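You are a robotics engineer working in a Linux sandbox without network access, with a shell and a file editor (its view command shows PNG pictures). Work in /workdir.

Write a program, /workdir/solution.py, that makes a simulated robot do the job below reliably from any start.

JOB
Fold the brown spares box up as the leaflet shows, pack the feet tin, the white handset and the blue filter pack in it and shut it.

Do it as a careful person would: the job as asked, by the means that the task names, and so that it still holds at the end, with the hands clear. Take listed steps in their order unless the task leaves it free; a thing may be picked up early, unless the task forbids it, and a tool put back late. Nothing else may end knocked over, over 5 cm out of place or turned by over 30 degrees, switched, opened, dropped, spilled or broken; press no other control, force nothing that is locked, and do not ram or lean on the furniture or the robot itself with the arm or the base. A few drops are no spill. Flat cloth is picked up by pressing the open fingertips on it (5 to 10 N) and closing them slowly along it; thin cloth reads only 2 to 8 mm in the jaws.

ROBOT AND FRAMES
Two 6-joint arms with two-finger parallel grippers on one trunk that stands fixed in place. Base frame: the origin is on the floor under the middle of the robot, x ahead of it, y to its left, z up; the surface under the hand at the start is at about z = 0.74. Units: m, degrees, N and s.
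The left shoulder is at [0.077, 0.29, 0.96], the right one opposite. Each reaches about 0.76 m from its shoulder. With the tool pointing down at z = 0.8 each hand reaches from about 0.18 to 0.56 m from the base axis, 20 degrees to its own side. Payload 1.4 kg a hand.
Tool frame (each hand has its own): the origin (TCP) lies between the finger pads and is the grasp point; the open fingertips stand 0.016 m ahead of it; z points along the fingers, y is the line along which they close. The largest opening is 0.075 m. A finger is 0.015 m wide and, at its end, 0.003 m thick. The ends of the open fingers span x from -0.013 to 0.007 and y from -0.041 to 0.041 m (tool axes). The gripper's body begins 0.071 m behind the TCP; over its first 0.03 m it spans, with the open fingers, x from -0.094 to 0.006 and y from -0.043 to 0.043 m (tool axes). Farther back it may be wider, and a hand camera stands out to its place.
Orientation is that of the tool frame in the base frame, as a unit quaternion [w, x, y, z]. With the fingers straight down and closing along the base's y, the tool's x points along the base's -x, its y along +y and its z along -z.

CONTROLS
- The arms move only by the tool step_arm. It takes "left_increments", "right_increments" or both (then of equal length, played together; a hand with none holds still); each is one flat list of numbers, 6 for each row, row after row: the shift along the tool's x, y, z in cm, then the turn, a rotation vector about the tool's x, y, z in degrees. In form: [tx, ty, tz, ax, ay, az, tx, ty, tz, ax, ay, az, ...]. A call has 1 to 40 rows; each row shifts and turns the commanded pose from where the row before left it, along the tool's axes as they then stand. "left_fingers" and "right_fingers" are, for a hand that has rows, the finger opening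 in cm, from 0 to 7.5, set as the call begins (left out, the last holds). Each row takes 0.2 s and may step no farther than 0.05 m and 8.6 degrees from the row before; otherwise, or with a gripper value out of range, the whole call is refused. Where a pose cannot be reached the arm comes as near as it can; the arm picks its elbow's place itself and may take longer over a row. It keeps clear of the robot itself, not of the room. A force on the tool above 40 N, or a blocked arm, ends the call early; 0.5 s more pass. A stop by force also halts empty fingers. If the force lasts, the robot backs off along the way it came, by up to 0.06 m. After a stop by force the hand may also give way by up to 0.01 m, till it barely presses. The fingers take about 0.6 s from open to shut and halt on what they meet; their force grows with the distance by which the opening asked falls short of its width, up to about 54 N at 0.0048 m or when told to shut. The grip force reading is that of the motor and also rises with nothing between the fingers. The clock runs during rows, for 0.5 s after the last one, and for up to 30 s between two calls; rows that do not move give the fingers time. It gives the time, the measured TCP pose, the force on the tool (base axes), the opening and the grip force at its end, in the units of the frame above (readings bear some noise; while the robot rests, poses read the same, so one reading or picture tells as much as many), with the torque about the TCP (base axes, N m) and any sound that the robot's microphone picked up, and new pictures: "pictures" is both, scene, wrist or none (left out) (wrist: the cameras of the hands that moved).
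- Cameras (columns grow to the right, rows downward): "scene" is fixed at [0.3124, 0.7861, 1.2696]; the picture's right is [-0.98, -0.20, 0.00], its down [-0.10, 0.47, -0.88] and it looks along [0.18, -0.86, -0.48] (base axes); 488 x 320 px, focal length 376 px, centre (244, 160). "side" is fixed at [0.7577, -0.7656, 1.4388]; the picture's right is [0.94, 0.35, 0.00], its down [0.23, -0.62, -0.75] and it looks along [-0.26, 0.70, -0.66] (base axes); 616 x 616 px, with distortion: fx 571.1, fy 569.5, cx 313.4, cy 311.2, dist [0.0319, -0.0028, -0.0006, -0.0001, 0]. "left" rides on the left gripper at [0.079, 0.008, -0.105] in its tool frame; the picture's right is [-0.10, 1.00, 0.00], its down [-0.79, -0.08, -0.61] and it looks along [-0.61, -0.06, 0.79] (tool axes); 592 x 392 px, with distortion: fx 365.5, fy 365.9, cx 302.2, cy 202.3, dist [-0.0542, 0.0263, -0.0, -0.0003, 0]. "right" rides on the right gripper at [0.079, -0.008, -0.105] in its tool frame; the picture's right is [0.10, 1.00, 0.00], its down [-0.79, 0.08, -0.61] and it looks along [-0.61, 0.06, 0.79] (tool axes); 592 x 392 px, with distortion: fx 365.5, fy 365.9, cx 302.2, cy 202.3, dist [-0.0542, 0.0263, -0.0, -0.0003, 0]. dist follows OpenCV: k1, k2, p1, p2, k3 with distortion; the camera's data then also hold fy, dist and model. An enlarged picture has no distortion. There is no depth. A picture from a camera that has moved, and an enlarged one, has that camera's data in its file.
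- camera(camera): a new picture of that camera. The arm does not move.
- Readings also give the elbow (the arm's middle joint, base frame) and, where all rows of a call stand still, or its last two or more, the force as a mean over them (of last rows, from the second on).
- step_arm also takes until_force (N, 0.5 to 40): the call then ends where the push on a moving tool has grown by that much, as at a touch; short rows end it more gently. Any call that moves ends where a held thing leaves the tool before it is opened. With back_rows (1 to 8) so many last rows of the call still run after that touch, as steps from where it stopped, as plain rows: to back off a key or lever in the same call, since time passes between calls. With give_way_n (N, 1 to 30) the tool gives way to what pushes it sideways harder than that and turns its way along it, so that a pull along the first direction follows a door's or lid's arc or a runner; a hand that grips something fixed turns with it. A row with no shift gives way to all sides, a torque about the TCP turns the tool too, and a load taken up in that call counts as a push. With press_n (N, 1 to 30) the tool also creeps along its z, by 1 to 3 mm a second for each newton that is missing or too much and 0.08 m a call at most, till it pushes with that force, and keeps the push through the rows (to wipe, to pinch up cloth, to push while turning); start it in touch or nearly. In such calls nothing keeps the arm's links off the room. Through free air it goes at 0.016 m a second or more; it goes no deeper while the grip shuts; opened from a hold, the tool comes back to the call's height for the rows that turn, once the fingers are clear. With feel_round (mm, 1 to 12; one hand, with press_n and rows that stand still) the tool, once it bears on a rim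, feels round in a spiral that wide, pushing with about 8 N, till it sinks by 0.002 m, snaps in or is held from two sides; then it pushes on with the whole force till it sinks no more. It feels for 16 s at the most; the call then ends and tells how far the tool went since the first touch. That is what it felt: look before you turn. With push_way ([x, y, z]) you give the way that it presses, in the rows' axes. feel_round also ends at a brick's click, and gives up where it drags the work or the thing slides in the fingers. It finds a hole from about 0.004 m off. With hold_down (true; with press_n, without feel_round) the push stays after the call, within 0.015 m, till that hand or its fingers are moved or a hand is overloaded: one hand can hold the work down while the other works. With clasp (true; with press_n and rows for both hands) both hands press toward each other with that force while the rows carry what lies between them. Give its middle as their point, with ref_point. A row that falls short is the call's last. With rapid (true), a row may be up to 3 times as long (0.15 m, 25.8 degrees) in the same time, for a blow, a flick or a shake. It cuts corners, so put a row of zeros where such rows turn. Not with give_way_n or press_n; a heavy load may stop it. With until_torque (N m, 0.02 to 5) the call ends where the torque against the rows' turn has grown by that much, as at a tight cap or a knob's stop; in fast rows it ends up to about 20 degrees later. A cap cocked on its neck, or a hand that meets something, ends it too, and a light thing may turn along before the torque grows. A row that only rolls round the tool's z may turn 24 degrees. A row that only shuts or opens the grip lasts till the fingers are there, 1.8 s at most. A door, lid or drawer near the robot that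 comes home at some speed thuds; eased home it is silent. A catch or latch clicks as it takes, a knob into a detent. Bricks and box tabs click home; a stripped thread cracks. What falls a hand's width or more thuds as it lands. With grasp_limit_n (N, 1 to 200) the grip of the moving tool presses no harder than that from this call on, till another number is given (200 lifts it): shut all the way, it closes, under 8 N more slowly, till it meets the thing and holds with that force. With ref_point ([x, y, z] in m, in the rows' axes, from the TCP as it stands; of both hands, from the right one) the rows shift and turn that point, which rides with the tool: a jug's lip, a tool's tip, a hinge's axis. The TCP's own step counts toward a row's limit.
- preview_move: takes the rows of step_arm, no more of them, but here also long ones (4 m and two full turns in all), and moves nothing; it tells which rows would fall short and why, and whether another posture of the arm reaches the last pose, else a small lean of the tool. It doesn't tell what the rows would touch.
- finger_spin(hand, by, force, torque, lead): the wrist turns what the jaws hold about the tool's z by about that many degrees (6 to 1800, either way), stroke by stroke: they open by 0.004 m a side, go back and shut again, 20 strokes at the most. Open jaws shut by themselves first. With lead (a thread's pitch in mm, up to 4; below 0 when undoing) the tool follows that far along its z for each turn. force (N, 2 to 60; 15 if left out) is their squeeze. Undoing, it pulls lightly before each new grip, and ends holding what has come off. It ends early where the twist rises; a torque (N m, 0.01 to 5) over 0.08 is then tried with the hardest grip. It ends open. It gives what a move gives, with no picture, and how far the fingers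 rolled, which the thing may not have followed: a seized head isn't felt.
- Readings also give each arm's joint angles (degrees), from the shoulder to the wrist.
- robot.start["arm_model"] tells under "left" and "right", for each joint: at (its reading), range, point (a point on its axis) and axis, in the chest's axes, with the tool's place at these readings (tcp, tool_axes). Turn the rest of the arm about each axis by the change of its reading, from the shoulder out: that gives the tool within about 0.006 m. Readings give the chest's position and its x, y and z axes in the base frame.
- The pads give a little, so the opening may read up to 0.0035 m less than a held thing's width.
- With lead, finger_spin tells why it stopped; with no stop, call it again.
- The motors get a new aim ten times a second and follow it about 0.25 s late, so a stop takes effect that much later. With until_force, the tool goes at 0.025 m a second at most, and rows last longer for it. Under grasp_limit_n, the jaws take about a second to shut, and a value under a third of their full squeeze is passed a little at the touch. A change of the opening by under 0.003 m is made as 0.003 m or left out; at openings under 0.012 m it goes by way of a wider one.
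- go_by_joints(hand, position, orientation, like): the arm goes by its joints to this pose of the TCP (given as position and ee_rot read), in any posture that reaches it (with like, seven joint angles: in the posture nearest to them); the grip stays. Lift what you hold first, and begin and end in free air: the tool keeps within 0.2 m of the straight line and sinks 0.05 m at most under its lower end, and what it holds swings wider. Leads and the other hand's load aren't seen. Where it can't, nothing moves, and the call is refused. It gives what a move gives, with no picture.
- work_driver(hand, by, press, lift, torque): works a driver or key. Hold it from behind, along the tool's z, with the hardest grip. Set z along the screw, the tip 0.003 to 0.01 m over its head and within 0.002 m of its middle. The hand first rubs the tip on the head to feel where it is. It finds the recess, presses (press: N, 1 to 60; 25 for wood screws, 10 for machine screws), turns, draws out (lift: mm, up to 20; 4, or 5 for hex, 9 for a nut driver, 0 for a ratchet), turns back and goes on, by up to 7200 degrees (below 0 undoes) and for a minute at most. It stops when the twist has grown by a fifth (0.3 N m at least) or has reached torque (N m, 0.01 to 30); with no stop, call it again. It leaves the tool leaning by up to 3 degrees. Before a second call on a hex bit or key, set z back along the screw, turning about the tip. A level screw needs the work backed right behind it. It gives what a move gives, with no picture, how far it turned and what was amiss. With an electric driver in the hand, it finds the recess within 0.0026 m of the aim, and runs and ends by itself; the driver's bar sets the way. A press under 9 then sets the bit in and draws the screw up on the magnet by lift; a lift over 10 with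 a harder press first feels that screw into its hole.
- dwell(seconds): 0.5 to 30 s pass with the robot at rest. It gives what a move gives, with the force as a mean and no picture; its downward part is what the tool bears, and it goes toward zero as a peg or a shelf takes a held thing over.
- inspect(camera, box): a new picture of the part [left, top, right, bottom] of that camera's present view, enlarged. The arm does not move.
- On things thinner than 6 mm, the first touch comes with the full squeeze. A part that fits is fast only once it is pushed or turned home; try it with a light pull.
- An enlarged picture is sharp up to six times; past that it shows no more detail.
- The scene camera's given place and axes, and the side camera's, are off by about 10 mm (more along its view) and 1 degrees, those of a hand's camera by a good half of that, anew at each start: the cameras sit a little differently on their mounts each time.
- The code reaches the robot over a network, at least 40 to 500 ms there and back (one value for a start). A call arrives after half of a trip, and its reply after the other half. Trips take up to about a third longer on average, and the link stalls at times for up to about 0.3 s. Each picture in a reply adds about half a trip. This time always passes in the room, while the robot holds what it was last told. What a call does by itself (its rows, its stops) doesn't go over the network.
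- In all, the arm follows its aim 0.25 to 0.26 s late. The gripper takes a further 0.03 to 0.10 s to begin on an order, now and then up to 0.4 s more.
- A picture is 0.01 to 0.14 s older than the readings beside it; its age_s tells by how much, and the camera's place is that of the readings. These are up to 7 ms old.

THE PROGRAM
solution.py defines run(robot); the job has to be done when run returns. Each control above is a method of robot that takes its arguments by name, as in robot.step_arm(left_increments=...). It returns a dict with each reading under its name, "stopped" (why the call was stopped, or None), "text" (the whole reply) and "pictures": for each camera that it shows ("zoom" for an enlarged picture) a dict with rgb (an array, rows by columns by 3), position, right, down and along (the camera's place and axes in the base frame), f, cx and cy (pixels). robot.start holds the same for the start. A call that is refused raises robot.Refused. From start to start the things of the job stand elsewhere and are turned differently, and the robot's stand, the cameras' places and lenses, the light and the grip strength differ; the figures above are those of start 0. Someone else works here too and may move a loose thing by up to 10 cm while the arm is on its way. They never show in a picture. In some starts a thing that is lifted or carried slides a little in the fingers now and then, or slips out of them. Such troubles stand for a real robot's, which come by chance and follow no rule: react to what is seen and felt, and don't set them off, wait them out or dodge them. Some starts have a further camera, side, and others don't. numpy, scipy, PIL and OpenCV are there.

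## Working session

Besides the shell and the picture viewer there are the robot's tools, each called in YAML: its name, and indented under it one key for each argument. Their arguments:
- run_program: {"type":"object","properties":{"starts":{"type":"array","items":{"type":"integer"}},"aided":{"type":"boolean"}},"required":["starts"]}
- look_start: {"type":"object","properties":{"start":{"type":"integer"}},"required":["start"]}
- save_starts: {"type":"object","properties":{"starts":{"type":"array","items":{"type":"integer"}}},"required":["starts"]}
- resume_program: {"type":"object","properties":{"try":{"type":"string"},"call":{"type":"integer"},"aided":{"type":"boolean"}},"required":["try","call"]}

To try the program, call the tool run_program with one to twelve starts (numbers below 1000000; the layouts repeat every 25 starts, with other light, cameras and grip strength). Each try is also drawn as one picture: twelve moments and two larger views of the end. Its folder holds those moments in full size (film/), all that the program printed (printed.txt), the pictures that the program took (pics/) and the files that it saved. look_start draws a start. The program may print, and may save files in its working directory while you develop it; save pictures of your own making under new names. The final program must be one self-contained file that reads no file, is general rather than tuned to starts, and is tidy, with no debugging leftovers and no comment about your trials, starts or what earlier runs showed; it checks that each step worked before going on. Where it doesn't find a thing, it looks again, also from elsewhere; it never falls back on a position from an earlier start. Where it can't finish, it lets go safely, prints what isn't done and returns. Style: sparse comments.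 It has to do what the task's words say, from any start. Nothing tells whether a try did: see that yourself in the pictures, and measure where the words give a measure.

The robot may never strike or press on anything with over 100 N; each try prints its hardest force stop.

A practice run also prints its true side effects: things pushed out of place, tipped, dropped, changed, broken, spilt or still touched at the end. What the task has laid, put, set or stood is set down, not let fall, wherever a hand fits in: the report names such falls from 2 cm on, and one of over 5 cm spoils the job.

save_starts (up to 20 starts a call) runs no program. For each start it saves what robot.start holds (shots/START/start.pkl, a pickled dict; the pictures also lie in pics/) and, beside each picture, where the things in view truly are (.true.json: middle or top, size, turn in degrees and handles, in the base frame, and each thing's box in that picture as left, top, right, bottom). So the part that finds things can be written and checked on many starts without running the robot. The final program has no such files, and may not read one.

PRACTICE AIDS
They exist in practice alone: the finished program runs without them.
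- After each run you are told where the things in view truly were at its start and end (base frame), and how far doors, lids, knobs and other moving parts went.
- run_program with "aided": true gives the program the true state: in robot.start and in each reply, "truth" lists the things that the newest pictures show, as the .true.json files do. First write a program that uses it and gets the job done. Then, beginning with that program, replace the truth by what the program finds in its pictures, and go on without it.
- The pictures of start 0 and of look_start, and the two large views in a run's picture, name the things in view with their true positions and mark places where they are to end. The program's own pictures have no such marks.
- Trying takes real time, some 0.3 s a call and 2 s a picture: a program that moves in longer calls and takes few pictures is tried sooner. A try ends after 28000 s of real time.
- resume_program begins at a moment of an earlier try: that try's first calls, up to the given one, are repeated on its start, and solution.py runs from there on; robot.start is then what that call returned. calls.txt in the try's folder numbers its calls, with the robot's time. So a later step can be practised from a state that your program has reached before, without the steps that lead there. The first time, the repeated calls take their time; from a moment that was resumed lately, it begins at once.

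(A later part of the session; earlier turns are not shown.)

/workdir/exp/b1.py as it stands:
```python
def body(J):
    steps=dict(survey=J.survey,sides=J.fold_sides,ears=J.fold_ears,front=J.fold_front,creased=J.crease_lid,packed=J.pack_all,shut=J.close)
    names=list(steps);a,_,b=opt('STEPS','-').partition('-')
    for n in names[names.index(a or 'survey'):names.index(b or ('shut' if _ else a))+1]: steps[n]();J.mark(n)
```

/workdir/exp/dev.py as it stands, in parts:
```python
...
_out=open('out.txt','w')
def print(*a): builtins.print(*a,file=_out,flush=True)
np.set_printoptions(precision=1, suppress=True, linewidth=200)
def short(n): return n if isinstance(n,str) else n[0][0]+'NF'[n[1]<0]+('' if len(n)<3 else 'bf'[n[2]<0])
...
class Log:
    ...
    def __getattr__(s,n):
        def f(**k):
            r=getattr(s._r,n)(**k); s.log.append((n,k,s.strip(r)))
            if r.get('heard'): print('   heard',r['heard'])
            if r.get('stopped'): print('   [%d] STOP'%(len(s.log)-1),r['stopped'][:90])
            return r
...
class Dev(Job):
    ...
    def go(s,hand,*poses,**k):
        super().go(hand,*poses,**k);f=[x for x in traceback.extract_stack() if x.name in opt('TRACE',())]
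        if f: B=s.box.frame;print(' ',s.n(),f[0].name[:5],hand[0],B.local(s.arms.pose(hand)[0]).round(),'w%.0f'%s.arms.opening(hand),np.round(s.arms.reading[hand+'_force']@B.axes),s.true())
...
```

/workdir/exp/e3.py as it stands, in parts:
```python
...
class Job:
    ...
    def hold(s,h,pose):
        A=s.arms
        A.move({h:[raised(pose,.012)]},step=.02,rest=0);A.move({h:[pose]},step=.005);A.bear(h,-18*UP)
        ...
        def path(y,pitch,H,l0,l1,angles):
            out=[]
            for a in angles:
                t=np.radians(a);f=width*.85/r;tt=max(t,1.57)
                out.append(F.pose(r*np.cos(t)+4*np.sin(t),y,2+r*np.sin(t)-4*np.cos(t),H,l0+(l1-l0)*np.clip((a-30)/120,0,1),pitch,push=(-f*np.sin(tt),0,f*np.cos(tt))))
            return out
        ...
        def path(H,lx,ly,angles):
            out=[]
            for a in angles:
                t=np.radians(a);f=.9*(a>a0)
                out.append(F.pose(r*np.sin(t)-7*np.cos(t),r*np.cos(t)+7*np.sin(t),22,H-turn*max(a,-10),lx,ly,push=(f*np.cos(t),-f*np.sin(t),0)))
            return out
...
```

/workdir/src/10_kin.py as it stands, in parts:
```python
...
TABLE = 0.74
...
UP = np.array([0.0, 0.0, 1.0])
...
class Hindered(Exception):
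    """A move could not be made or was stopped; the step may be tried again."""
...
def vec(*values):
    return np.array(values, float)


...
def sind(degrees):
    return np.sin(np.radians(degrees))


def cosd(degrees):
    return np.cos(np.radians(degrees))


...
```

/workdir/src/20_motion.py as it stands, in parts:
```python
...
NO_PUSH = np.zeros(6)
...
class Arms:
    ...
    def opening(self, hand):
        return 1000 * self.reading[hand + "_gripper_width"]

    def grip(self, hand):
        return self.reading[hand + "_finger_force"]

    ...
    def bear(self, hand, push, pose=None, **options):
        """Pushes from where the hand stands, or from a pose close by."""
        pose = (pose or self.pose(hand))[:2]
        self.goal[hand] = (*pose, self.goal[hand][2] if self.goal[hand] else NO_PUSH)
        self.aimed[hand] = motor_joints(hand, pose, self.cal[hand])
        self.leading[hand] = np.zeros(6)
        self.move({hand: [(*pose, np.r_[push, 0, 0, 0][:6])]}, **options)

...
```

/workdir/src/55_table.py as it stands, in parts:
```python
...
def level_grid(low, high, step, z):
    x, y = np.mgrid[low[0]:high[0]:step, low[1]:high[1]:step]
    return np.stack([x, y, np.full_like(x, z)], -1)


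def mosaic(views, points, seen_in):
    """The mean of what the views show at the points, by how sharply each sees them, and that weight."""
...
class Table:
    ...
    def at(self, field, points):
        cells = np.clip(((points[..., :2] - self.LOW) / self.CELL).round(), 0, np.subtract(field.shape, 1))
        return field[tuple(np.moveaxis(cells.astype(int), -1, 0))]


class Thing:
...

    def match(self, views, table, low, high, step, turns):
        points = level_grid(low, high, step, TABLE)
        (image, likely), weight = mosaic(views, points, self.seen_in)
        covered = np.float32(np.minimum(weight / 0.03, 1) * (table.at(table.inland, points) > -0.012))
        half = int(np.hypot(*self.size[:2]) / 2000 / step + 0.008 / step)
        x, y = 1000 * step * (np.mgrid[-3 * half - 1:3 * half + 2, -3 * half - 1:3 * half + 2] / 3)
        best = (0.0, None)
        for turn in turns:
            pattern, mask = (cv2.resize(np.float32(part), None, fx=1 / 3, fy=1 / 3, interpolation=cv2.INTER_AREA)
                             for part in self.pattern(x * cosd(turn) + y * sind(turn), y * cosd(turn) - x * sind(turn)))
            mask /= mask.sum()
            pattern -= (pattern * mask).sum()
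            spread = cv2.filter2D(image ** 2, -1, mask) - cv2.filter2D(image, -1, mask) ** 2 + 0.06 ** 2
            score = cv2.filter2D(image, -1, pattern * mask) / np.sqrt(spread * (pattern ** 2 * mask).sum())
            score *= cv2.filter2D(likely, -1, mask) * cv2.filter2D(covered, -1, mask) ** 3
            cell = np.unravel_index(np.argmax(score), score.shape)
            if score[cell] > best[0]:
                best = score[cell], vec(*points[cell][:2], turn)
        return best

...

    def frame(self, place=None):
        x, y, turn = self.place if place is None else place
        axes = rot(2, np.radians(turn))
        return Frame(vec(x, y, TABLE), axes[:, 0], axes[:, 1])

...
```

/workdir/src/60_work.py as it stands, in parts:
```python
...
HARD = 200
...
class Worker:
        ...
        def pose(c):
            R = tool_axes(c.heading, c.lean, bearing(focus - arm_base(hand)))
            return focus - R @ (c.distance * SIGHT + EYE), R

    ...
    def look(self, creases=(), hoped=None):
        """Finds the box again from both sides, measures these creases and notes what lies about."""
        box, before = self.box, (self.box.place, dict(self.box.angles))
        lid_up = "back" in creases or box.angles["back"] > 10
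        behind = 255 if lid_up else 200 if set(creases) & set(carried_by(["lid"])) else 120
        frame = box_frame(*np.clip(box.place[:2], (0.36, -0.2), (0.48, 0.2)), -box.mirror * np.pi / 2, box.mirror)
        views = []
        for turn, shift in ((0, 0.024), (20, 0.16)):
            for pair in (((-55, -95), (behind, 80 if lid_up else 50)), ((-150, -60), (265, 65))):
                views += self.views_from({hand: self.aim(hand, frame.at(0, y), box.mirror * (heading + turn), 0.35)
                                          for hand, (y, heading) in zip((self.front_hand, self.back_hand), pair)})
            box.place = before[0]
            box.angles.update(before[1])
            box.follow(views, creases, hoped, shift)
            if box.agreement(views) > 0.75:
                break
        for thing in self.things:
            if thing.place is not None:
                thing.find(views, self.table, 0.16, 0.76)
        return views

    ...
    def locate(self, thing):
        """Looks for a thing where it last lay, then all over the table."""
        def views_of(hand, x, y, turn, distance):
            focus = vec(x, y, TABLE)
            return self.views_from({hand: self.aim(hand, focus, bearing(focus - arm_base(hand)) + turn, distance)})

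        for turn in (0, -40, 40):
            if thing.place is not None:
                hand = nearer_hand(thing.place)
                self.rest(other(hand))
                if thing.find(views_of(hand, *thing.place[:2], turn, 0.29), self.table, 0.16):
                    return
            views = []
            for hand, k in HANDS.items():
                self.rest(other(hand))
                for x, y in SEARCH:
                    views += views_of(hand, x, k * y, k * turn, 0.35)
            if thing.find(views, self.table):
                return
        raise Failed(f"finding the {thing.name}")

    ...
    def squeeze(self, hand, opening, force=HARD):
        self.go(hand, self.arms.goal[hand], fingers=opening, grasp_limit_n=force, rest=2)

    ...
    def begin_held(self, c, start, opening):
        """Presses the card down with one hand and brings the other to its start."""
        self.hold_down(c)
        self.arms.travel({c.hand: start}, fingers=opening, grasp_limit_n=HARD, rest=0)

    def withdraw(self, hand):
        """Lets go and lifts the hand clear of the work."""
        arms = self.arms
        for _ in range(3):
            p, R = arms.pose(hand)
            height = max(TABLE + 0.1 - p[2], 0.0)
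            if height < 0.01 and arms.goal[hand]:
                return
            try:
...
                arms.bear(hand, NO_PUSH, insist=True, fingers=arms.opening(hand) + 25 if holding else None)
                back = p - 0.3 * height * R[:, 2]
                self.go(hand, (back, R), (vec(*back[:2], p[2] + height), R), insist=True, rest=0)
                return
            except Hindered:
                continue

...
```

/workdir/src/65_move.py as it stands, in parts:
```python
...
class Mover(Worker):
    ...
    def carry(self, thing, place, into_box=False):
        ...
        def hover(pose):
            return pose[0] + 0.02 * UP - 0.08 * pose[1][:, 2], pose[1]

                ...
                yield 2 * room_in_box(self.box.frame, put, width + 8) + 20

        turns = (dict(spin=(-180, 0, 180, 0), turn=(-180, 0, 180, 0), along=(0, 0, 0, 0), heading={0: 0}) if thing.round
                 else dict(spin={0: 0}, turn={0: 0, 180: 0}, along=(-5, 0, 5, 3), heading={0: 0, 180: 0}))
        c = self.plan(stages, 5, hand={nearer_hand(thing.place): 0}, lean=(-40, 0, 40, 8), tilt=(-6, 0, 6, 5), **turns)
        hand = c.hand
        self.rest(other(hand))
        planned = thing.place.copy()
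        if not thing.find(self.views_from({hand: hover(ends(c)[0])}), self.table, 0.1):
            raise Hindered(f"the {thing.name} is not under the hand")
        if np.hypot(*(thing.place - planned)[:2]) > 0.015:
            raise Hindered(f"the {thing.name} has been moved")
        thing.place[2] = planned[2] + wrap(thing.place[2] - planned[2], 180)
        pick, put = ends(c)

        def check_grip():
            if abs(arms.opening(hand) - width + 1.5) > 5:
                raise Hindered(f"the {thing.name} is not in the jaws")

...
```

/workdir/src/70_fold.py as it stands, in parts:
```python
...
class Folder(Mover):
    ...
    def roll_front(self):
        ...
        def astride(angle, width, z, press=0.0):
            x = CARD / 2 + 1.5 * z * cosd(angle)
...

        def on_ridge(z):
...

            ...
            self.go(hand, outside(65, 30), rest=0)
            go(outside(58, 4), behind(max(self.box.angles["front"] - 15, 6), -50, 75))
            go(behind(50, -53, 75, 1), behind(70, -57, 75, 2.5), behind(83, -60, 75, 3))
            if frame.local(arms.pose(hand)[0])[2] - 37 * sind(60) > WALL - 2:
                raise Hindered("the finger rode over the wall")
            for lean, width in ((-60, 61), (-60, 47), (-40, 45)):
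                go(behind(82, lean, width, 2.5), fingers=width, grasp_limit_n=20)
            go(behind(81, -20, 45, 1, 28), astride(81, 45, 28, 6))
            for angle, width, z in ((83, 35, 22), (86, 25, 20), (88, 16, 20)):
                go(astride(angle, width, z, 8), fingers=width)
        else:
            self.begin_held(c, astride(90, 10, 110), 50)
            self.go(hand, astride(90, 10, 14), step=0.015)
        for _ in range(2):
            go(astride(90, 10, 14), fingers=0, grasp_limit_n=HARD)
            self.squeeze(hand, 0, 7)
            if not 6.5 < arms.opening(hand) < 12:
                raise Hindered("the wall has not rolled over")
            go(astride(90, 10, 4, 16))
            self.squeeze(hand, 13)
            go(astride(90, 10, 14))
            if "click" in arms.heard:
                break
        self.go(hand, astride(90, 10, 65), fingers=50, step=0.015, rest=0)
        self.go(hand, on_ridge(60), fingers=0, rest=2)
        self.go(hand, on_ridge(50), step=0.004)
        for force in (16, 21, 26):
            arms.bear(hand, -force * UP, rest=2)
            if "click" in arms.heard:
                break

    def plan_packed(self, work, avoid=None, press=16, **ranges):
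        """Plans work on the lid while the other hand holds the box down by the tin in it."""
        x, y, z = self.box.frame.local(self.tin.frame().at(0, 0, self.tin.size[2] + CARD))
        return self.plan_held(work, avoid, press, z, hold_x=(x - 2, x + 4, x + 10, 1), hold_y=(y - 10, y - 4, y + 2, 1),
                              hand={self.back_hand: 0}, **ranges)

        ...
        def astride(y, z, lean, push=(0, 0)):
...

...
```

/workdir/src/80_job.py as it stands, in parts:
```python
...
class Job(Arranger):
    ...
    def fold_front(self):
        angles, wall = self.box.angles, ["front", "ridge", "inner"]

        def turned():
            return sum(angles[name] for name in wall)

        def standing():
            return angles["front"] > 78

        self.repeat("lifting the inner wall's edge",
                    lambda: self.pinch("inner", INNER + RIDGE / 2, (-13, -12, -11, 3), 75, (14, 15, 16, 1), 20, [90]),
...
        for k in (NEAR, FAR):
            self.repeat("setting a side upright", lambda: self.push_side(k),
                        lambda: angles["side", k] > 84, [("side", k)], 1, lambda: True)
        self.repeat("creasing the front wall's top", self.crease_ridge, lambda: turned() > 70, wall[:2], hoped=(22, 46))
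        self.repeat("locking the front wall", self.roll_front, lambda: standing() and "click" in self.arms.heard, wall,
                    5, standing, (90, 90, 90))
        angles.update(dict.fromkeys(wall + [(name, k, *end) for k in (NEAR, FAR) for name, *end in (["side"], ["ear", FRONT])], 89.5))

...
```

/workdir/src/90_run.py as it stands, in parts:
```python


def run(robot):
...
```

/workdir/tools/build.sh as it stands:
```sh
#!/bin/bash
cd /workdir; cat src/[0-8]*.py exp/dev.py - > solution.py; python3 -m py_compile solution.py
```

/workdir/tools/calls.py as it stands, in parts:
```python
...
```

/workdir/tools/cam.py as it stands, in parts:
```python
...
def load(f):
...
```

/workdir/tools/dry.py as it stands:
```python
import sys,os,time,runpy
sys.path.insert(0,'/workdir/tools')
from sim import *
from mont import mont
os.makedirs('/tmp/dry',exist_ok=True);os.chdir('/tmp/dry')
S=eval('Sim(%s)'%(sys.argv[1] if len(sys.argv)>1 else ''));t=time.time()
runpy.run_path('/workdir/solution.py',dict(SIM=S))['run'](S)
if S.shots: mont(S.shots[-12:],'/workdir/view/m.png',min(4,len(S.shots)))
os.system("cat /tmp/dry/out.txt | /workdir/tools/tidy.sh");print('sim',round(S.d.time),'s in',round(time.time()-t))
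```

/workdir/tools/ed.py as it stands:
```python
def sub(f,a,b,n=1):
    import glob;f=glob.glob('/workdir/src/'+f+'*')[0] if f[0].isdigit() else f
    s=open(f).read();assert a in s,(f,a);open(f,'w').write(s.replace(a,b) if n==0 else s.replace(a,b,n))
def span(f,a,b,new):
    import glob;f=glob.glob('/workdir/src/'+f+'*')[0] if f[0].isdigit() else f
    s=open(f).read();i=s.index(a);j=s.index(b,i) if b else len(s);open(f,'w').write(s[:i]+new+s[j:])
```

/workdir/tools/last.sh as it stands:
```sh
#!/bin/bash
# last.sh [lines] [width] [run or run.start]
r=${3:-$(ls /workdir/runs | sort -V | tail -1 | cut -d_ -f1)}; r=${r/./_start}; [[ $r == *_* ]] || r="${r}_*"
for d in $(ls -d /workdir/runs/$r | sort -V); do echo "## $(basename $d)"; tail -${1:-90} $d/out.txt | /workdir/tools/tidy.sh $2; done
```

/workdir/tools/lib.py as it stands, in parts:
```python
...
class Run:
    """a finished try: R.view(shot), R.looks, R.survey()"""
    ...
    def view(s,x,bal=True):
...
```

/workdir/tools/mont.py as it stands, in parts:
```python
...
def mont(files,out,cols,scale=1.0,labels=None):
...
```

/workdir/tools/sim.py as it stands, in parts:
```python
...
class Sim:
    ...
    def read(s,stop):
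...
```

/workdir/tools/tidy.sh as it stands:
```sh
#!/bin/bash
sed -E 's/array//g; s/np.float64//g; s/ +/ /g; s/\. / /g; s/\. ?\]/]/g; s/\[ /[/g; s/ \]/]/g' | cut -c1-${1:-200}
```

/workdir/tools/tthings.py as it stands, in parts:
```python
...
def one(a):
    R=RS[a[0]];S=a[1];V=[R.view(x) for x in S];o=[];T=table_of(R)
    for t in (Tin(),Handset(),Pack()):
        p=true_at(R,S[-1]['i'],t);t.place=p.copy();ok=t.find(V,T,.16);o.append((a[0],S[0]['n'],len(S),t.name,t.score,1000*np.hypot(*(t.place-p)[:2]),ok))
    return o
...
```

```bash
cd /workdir; export OMP_NUM_THREADS=1; tools/last.sh 60 170; python3 tools/calls.py 056 715 765 "front wall" "wall top" "inner wall" | cut -c1-100 | head -26
```

```text
## 056_start5
 [38] STOP stopped in row 2 (right hand): the force on the tool passed its limit at 72 N (the reading
locking the front wall: stopped in row 2 (right hand): the force on the tool passed its limit at 72 N (the readings are from after the stop); the commanded pose is now th
699 roll_front > at=387,-207,87.4 front=52 ridge=31 inner=86 sN=89 eNf=88 eNb=92 sF=93 eFf=88 eFb=89 !ridge=54 !inner=63 tin=541,309,-3 hand=329,351,-6 pack=658,-394,0 ag
753 slide 398,-100,90.0 > at=394,-116,88.8 
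 [98] STOP stopped in row 3 (right hand): the held thing left the tool; the commanded pose is now the
locking the front wall: stopped in row 3 (right hand): the held thing left the tool; the commanded pose is now the measured one
 [99] STOP stopped in row 1 (right hand): the held thing left the tool; the commanded pose is now the
767 roll_front > at=397,-197,88.4 ridge=27 inner=89 !ridge=54 !inner=63 agree 0.95/8
814 slide 398,-100,90.0 > at=394,-112,89.1 
 heard click, click
828 roll_front > at=395,-111,89.2 front=89 ridge=98 inner=90 !ridge=80 !inner=98 
== front 896
896 folding > at=394,-112,88.8 front=90 ridge=90 sN=90 eNf=90 sF=90 wF=16 eFf=90 
924 folding > at=393,-113,89.9 wF=35 
950 folding > at=394,-113,89.5 wF=84 
980 folding > at=395,-113,89.5 wF=90 
1012 folding > at=394,-112,89.8 wN=6 
1040 folding > at=392,-112,90.0 wN=20 
1068 folding > at=395,-114,88.2 wN=39 
1094 folding > at=393,-113,88.6 wN=80 
1124 folding > at=391,-113,88.6 wN=85 
1156 folding > at=391,-111,88.7 flap=16 
1186 folding > at=391,-112,88.7 flap=36 
== creased 1214
1216 fetch > at=391,-112,88.8 tin=417,-139,56 
packing the white handset: the white handset is not under the hand
1246 fetch > at=391,-113,88.7 
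packing the white handset: the white handset is not under the hand
1254 fetch > at=390,-113,88.7 
packing the white handset: the white handset is not under the hand
1262 fetch > at=391,-112,88.7 
packing the white handset: the white handset is not under the hand
1270 fetch > at=392,-112,88.8 
packing the white handset: the white handset is not under the hand
1278 fetch > at=392,-113,88.8 
packing the white handset: the white handset is not under the hand
1286 fetch > at=392,-113,88.9 
packing the white handset: the white handset is not under the hand
1294 fetch > 
1302 fetch > at=391,-113,88.7 hand=393,-70,179!387,-71,-1 
1329 fetch > pack=345,-137,90 
== packed 1354
1354 raise_lid > at=391,-114,90.7 back=24 lid=2 flap=51 
1386 shut_lid > at=391,-111,91.4 back=88 lid=88 flap=49 !flap=87 
== shut 1434
end 20:04 20:27 1434 cpu 74 at=392,-111,91.5 front=89 ridge=80 inner=98 back=87 lid=92 flap=87 sN=90 wN=88 eNf=90 eNb=89 sF=91 wF=88 eFf=90 eFb=89
715 r 16.3,-76.3,64.9 ln1,58 w75.0 g0 F3,-2,-1 73 45 17 
717 r 16.0,-81.4,61.2 ln0,59 w60.8(61) g1 F3,-1,1 74 45 17 
719 r 15.2,-84.0,55.2 ln1,59 w49.6(47) g1 F3,-2,0 73 45 17 
721 r 15.0,-71.6,52.8 ln0,41 w46.6(45) g1 F-2,-3,-2 86 47 18 
723 r 16.1,-71.4,23.2 ln0,0 w46.6 g0 F2,-1,3 88 94 32 
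725 r 14.7,-73.9,16.0 ln-0,0 w34.9(35) g1 F-0,2,4 88 97 43 
727 r 14.9,-78.5,13.9 ln0,-0 w24.4(25) g2 F0,2,5 88 98 57 
729 r 14.2,-79.4,13.5 ln-0,-0 w21.4(16) g16 F-1,3,3 89 95 64 
731 r 14.6,-84.0,13.7 ln0,1 w8.7(0) g30 F-1,2,5 90 69 111 
733 r 14.6,-84.0,13.7 ln0,1 w8.7(0) g31 F-2,1,4 90 69 111 
735 r 15.2,-84.5,12.8 ln1,0 w8.7 g30 F1,1,26 90 70 110 
737 r 14.0,-84.5,1.2 ln0,0 w12.7(13) g0 F0,-0,4 90 70 108 
738 l -21.8,28.7,4.5 ln-18,-23 w0.0 g44 F1,2,4 90 70 108 
739 l -15.4,36.5,99.7 ln-18,-24 w0.0 g43 F0,0,-1 90 70 108 
740 l -11.6,107.7,104.0 ln-18,-22 w0.0 g44 F-3,-1,0 90 70 108 
741 r 14.6,-83.5,1.7 ln1,0 w12.7 g0 F-1,1,2 90 70 108 
742 r 14.7,-85.2,94.3 ln-0,0 w13.3 g4 F1,-2,-1 89 70 104 
743 r 10.5,-157.1,100.5 ln-0,-1 w13.4 g4 F-2,-1,-1 89 70 104 
747 l 60.8,180.4,188.9 ln-1,-0 w75.0(75) g0 F2,2,-0 r -14.3,-134.3,190.3 ln0,-1 w75.0(75) g0 F-1,-0,
749 l 47.4,336.1,194.5 ln-0,-0 w75.0(75) g0 F-3,-0,1 r 28.8,-224.0,192.9 ln-0,-1 w75.0(75) g0 F-3,0,
751 l 38.4,191.7,191.4 ln-0,-1 w75.0(75) g0 F3,3,-1 r 16.4,-129.6,192.1 ln0,0 w75.0(75) g0 F2,-1,-2 
753 l 21.2,343.1,191.5 ln-0,0 w75.0(75) g0 F-1,-0,1 r 49.6,-204.2,192.6 ln0,-0 w75.0(75) g0 F-3,1,1 
755 l 19.6,137.2,94.2 ln0,-0 w0.0(0) g37 F3,2,-1 r 19.8,-121.9,94.5 ln-0,0 w0.0(0) g44 F0,0,2 52 54 
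757 l 22.8,138.7,14.1 ln1,0 w0.0 g38 F0,-1,1 r 28.2,-121.8,13.6 ln1,-0 w0.0 g44 F0,-1,1 52 54 63 
759 l 21.1,138.7,1.0 ln0,0 w0.0 g38 F-1,1,11 r 22.0,-120.5,1.4 ln0,0 w0.0 g44 F-1,-0,11 52 54 63 
761 l 20.9,247.1,1.6 ln-0,1 w0.0 g37 F-2,-4,8 r 16.1,-2.4,1.4 ln1,2 w0.0 g44 F1,-4,5 51 54 63 
```

```bash
cd /workdir; export OMP_NUM_THREADS=1; python3 tools/calls.py 056 779 797 "front wall" "wall top" "inner wall" | cut -c1-80; echo; python3 tools/calls.py 056 840 886 "front wall" "wall top" "inner wall" | cut -c1-80
```

```text
779 r 17.9,-128.6,60.6 ln1,50 w74.8 g0 F0,0,0 51 54 63 
781 r 16.5,-91.4,50.7 ln0,50 w74.8 g0 F-2,-1,-2 51 54 63 
783 r 15.4,-71.1,71.1 ln0,60 w75.0 g1 F2,-2,1 83 54 63 
785 r 14.9,-77.7,64.4 ln-0,60 w63.1(61) g0 F1,0,0 79 54 63 
787 r 14.2,-80.7,58.5 ln-0,60 w48.6(47) g0 F1,-1,-0 80 54 63 
789 r 17.0,-70.5,54.4 ln1,42 w44.7(45) g0 F-2,-3,0 87 54 63 
791 r 17.5,-73.0,22.9 ln0,-0 w44.9 g2 F3,-1,4 78 53 74 
793 r 16.2,-74.8,17.9 ln0,-0 w39.1(35) g14 F0,2,6 82 29 104 
795 r 16.2,-74.4,8.0 ln0,0 w31.5(25) g14 F-0,2,-1 86 39 106 
797 r 16.6,-79.2,2.8 ln0,-0 w17.6(16) g2 F0,1,0 89 69 100 

840 r 18.4,-128.9,57.3 ln0,50 w75.0 g0 F1,-1,1 51 54 63 
842 r 14.1,-91.2,49.3 ln0,50 w75.0 g0 F-1,-1,-1 51 54 63 
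844 r 13.4,-70.6,71.0 ln0,60 w75.0 g0 F2,-1,0 82 54 63 
846 r 13.2,-76.5,65.3 ln-0,60 w63.3(61) g1 F2,0,1 80 54 63 
848 r 14.5,-80.2,59.0 ln-0,60 w48.7(47) g0 F2,-0,0 80 54 63 
850 r 17.4,-71.1,54.2 ln1,41 w44.7(45) g0 F-1,-2,0 86 54 63 
852 r 19.0,-73.0,22.2 ln0,-1 w45.2 g4 F3,-1,4 77 52 75 
854 r 17.6,-74.5,16.9 ln0,-1 w39.3(35) g14 F1,3,8 81 27 105 
856 r 17.9,-74.3,6.3 ln0,0 w31.2(25) g9 F0,3,2 86 38 108 
858 r 18.0,-80.5,2.1 ln0,-1 w16.4(16) g2 F-1,3,-0 89 68 102 
860 r 18.4,-83.4,2.1 ln0,-1 w8.3(0) g57 F1,2,-0 90 69 111 
862 r 18.0,-83.4,2.1 ln0,-1 w9.1(0) g10 F-1,3,1 90 69 111 
864 r 17.8,-83.9,0.7 ln0,-1 w9.1 g10 F3,1,20 90 71 109 
866 r 17.8,-85.5,0.3 ln1,-0 w13.2(13) g0 F2,1,20 90 72 108 
868 r 15.2,-84.2,9.4 ln0,-0 w13.2 g0 F0,0,-2 90 73 106 
870 r 15.3,-83.8,9.6 ln0,0 w8.4(0) g57 F-1,1,-1 90 74 106 
872 r 15.2,-83.9,9.6 ln0,0 w9.2(0) g10 F-1,1,-2 90 74 106 
874 r 15.1,-83.9,0.5 ln0,-0 w9.4 g5 F-2,1,19 90 81 100 click, click
876 r 15.2,-85.5,0.7 ln0,-0 w13.4(13) g0 F0,-1,21 90 81 99 
878 r 14.1,-84.9,11.1 ln-0,0 w13.4 g0 F-0,1,-2 90 80 98 
880 r 11.8,-85.1,61.5 ln-0,-0 w50.4(50) g0 F0,1,-0 90 80 98 
882 r 3.0,-79.2,60.9 ln-0,0 w0.0(0) g40 F3,-0,0 90 80 98 
884 r 3.6,-78.6,51.7 ln-0,0 w0.0 g40 F-0,-0,0 90 80 98 
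886 r 4.9,-80.1,47.2 ln-0,0 w0.0 g40 F-1,-0,13 90 80 98 
```

View /workdir/runs/056_start5/film.png

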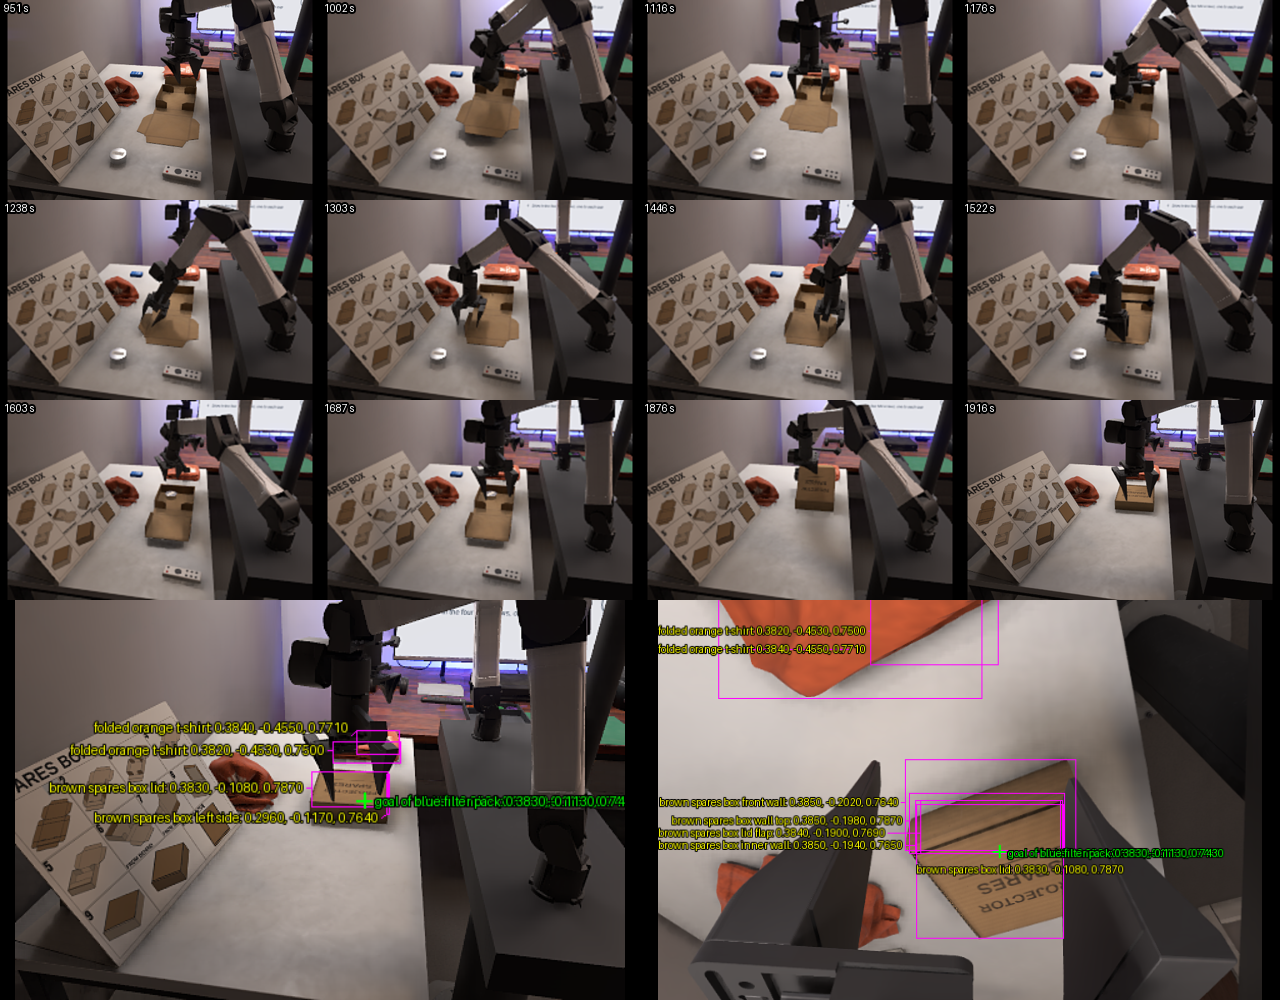

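```bash
cd /workdir; export OMP_NUM_THREADS=1; python3 - <<'E'
exec(open('tools/ed.py').read())
span('70','''            for angle, width, z in ((83, 35, 22)''','''    def plan_packed''','''            try:
                for angle, width, z in ((83, 35, 22), (86, 25, 20), (88, 16, 20)):
                    go(astride(angle, width, z, 8), fingers=width)
                go(astride(90, 10, 12), fingers=0, grasp_limit_n=HARD)
            except Hindered:
                arms.bear(self.back_hand, c.hold[2])
        else:
            self.begin_held(c, astride(90, 10, 110), 50)
            self.go(hand, astride(90, 10, 14), step=0.015)
        for _ in range(3):
            go(astride(90, 10, 13), fingers=13)
            self.squeeze(hand, 0, 7)
            self.squeeze(hand, 0, 7)
            if not 6.5 < arms.opening(hand) < 12:
                raise Hindered("the wall has not rolled over")
            go(astride(90, 10, 4, 16), astride(90, 10, 6))
            if "click" in arms.heard:
                break
        self.squeeze(hand, 50)
        self.go(hand, astride(90, 10, 65), step=0.015, rest=0)
        self.go(hand, on_ridge(60), fingers=0, rest=2)
        self.go(hand, on_ridge(50), step=0.004)
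        for force in (12, 21 if "click" in arms.heard else 26):
            arms.bear(hand, -force * UP, rest=2)

''')
sub('60','''                holding = arms.opening(hand) > 1.5 and arms.grip(hand) > 2
                arms.bear(hand, NO_PUSH, insist=True, fingers=arms.opening(hand) + 25 if holding else None)
''','''                arms.bear(hand, NO_PUSH, insist=True)
                if arms.opening(hand) > 1.5:
                    self.go(hand, arms.goal[hand], insist=True, fingers=arms.opening(hand) + 30, rest=2)
''')
span('55','    def match(self, views, table','    def frame(self','''    def match(self, views, table, centre, reach, step, turns):
        half = int(np.hypot(*self.size[:2]) / 2000 / step + 0.008 / step)
        points = level_grid(centre - reach - half * step, centre + reach + half * step, step, TABLE)
        (image, likely), weight = mosaic(views, points, self.seen_in)
        covered = np.float32(np.minimum(weight / 0.03, 1) * (table.at(table.inland, points) > -0.012))
        x, y = 1000 * step * (np.mgrid[-3 * half - 1:3 * half + 2, -3 * half - 1:3 * half + 2] / 3)
        best = (0.0, None)
        for turn in turns:
            pattern, mask = (cv2.resize(np.float32(part), None, fx=1 / 3, fy=1 / 3, interpolation=cv2.INTER_AREA)
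                             for part in self.pattern(x * cosd(turn) + y * sind(turn), y * cosd(turn) - x * sind(turn)))
            mask /= mask.sum()
            pattern -= (pattern * mask).sum()
            spread = cv2.filter2D(image ** 2, -1, mask) - cv2.filter2D(image, -1, mask) ** 2 + 0.06 ** 2
            score = cv2.filter2D(image, -1, pattern * mask) / np.sqrt(spread * (pattern ** 2 * mask).sum())
            score *= cv2.filter2D(likely, -1, mask) * cv2.filter2D(covered, -1, mask) ** 2
            score *= (np.abs(points[..., :2] - centre) < reach).all(-1)
            cell = np.unravel_index(np.argmax(score), score.shape)
            if score[cell] > best[0]:
                best = score[cell], vec(*points[cell][:2], turn)
        return best

    def find(self, views, table, reach=None, least=0.62):
        """Looks for it on the whole table or round its last place, which is kept if it is not seen."""
        area = (self.place[:2], reach) if reach else (vec(0.5, 0), vec(0.32, 0.58))
        score, place = self.match(views, table, *area, 0.0025, range(0, self.symmetry, 9))
        if score > 0.6 * least:
            score, place = self.match(views, table, place[:2], 0.01, 0.001, place[2] + np.arange(-7.5, 8, 1.5))
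        if score > least:
            self.place = place
        return score > least

''')
sub('60','self.table, 0.16, 0.76)','self.table, 0.11, 0.76)')
sub('60','self.table, 0.16)','self.table, 0.11)')
sub('65','self.table, 0.1):','self.table, 0.02, 0.5):')
sub('65','[:2]) > 0.015:','[:2]) > 0.013:')
sub('tools/tthings.py','ok=t.find(V,T,.16);','S_=[];m=t.match;t.match=lambda *a:(S_.append(m(*a)),S_[-1])[1];ok=t.find(V,T,.11,.5);t.score=S_[-1][0];')
E
time python3 tools/tthings.py 054.5 054.14 056
```

```text
feet tin looks 53 good 22 [0.51 0.73 0.87] false []
feet tin single 32 good 10 [0.84 0.87 0.92] false []
white handset looks 53 good 17 [0.65 0.72 0.8 ] false [('054.5', 1098, 0.53, 22), ('054.14', 192, 0.65, 57), ('054.14', 796, 0.67, 57), ('054.14', 848, 0.66, 57), ('054.14', 900, 0.65, 57), ('054.14', 952, 0.65, 57)]
white handset single 32 good 21 [0.62 0.63 0.89] false [('056', 1280, 0.6, 28)]
blue filter pack looks 53 good 9 [0.55 0.55 0.83] false [('054.5', 1278, 0.53, 15)]
blue filter pack single 32 good 6 [0.66 0.8  0.97] false []
real	0m31.545s
user	0m59.839s
sys	0m1.005s
```

```bash
cd /workdir; export OMP_NUM_THREADS=1; python3 - <<'E'
exec(open('tools/lib.py').read())
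R=Run('056');S=[x for x in R.shots if x['n'] in (1218,1220,1278,1280,1304,1331,1333)];print([(x['n'],x['hand']) for x in S])
mont([R.view(x).rgb for x in S][:6],'view/a.png',3,.7,[str(x['n']) for x in S][:6])
E
```

```text
[(1218, 'left'), (1278, 'left'), (1280, 'left'), (1304, 'left'), (1331, 'right')]
```

View /workdir/view/a.png

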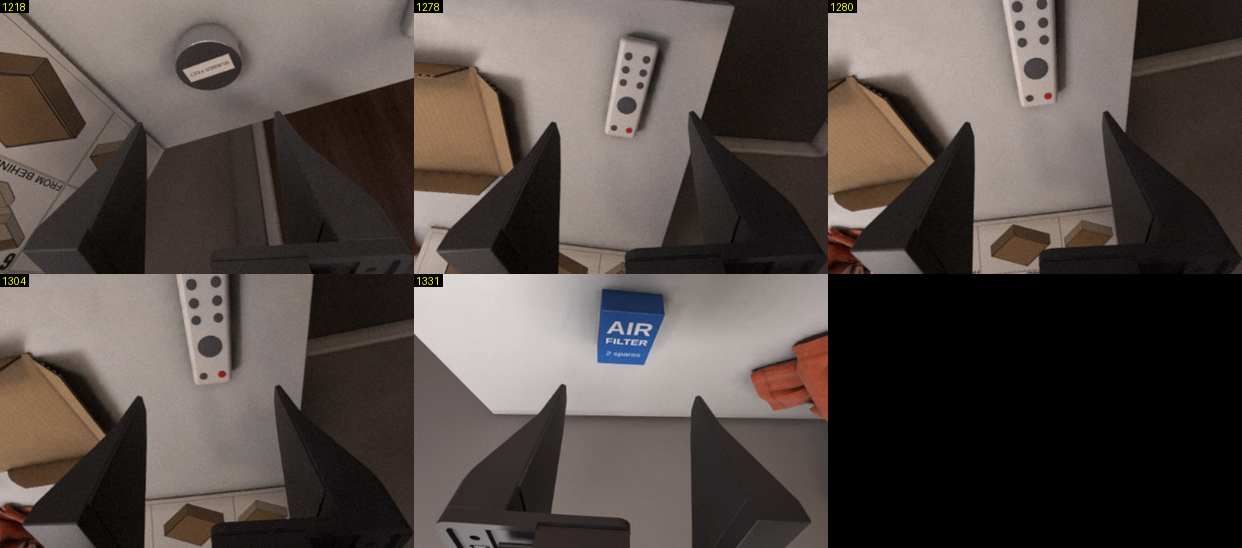

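```bash
cd /workdir; export OMP_NUM_THREADS=1; python3 - <<'E'
exec(open('tools/ed.py').read())
sub('65','pose[0] + 0.02 * UP - 0.08 * pose[1][:, 2], pose[1]','pose[0] + 0.02 * UP + pose[1] @ (0.022, 0, -0.08), pose[1]')
sub('exp/dev.py',"print('   [%d] STOP'%(len(s.log)-1),r['stopped'][:90])","print('   STOP',[(x.name,x.lineno) for x in traceback.extract_stack() if x.name in {**vars(Folder),**vars(Mover)} or x.name in('withdraw','clear','views_from')][:1],'+%d'%(len(s.log)-1),r['stopped'].split(':')[1][:52])")
sub('exp/dev.py',"def print(*a): builtins.print(*a,file=_out,flush=True)","def print(*a):\n    if 'stopped in row' not in str(a[0]): builtins.print(*a,file=_out,flush=True)")
E
(echo ""; cat exp/b1.py) | tools/build.sh; time python3 tools/dry.py "box=(.40,.10,-180),mu=(.8,.5,1)" 2>&1 | grep -v "^[0-9]* \(rais\|turn\|fold\)ing >" | tail -30 | cut -c1-150; cat tools/tidy.sh
```

```text
== survey 0
6 tin=399,305,0 hand=643,59,-153 pack=663,-431,-68
6 park > at=400,100,-90.0 tin=399,365,-19 
 1703, in attempt
 File "/workdir/solution.py", line 1833, in <lambda>
 File "/workdir/solution.py", line 1431, in pinch
 File "/workdir/solution.py", line 2016, in go
 File "/workdir/solution.py", line 1194, in go
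 File "/workdir/solution.py", line 363, in move
 File "/workdir/solution.py", line 283, in send
 File "/workdir/solution.py", line 1924, in f
IndexError: list index out of range

end 20:54 20:54 66 cpu 6 at=403,100,-90.3 sF=54
sim 65 s in 6
#!/bin/bash
sed -E 's/array//g; s/np.float64//g; s/ +/ /g; s/\. / /g; s/\. ?\]/]/g; s/\[ /[/g; s/ \]/]/g' | cut -c1-${1:-200}
real	0m6.022s
user	0m5.765s
sys	0m0.232s
```

```bash
cd /workdir; export OMP_NUM_THREADS=1; sed -i "s/r\['stopped'\].split(':')\[1\]\[:52\]/r['stopped'].split(':',1)[-1][:52]/" exp/dev.py
(echo ""; cat exp/b1.py) | tools/build.sh; time python3 tools/dry.py "box=(.40,.10,-180),mu=(.8,.5,1)" 2>&1 | grep -v "^[0-9]* \(rais\|turn\|fold\)ing >" | tail -30 | cut -c1-150; sed -n 1424,1434p solution.py; python3 - <<'E'
import pickle
L=pickle.load(open('log.pkl','rb')) if __import__('os').path.exists('log.pkl') else pickle.load(open('/tmp/log.pkl','rb'))
for i in range(56,68):
    n,k,r=L[i]
    if n=='step_arm': h='left' if 'left_increments' in k else 'right';print(i,len(k[h+'_increments'])//6,k.get(h+'_fingers'),k.get('grasp_limit_n'),r[h+'_gripper_width'],r[h+'_finger_force'],r[h+'_force'],r['stopped'])
E
```

```text
287 setting > at=394,100,-89.5 sN=86 eNf=-1 eNb=-1 sF=87 
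== sides 316
== ears 412
412 lifting > at=394,103,-89.5 ridge=4 inner=2 
439 lifting > at=394,107,-89.7 ridge=8 
468 lifting > at=394,110,-89.9 front=-1 ridge=7 inner=12 sN=78 eNf=99 
501 lifting > at=394,114,-89.7 front=0 ridge=8 inner=11 
528 lifting > at=393,118,-89.7 ridge=9 eFf=82 
555 lifting > at=393,122,-90.0 ridge=10 
582 lifting > at=393,126,-90.0 
609 setting > sN=87 
632 setting > sF=88 
655 crease_ridge > front=36 ridge=52 inner=13 sN=86 eNb=93 sF=85 eFf=84 eFb=86 tin=387,355,7 
 heard click, click
701 roll_front > front=90 ridge=91 inner=90 sN=89 eNf=90 sF=89 eFf=90 
== front 779
== creased 1073
1077 fetch > wN=92 tin=420,144,-43 
 plan carry left lean=-40 tilt=6 0 0 along=4 180 room=-14
1104 fetch > hand=545,230,160 
1122 fetch > eNb=92 hand=388,76,178 
 plan carry right lean=40 tilt=6 0 180 along=-5 0 room=-7
1151 fetch > wF=92 eFb=85 pack=529,-400,-65 
1167 fetch > pack=344,150,91 
== packed 1193
1193 raise_lid > at=390,128,-92.7 back=27 lid=-1 flap=62 eNb=91 eFb=88 hand=388,86,177 pack=344,160,89 
1225 shut_lid > front=89 back=87 lid=93 flap=85 eNb=89 eFb=89 
== shut 1274
end 20:59 21:00 1274 cpu 91 at=390,128,-92.7 front=89 ridge=90 inner=90 back=87 lid=93 flap=85 sN=89 wN=92 eNf=90 eNb=89 sF=89 wF=92 eFf=90 eFb=89
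sim 1276 s in 91
        arms.bear(hand, press, pose(tip, first, edge - tip[0]), rest=2, fingers=edge - tip[0] - 9, grasp_limit_n=grip)
        for _ in range(3):
            if angle < 20 and arms.grip(hand) < 0.7 * grip:
                self.squeeze(hand, arms.opening(hand) - 6, grip)
        tip, back = inner_tip(), arms.opening(hand) - edge
        try:
            for rolls in np.array_split(np.linspace(first, last, 6)[1:], 1 if angle < 25 else 2):
                self.go(hand, *[pose(tip, roll, span(roll) - 3, 25) for roll in rolls], turn=8,
                        fingers=span(rolls[-1]) - 6)
            least = max(back * sind(top) / sind(top - last) + 4, 12)
            while angle >= 25 and arms.opening(hand) > least + 3:
real	1m31.988s
user	1m30.298s
sys	0m1.576s
Traceback (most recent call last):
  File "<stdin>", line 2, in <module>
FileNotFoundError: [Errno 2] No such file or directory: '/tmp/log.pkl'
```

```bash
cd /workdir; python3 - <<'E'
exec(open('tools/ed.py').read())
sub('80','lambda: turned() > 21, ["inner"], 10, lambda: turned() > 14)','lambda: turned() > 23 - self.retries, ["inner"], 10)')
E
(echo ""; cat exp/b1.py) | tools/build.sh
```

```text
(no output)
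```

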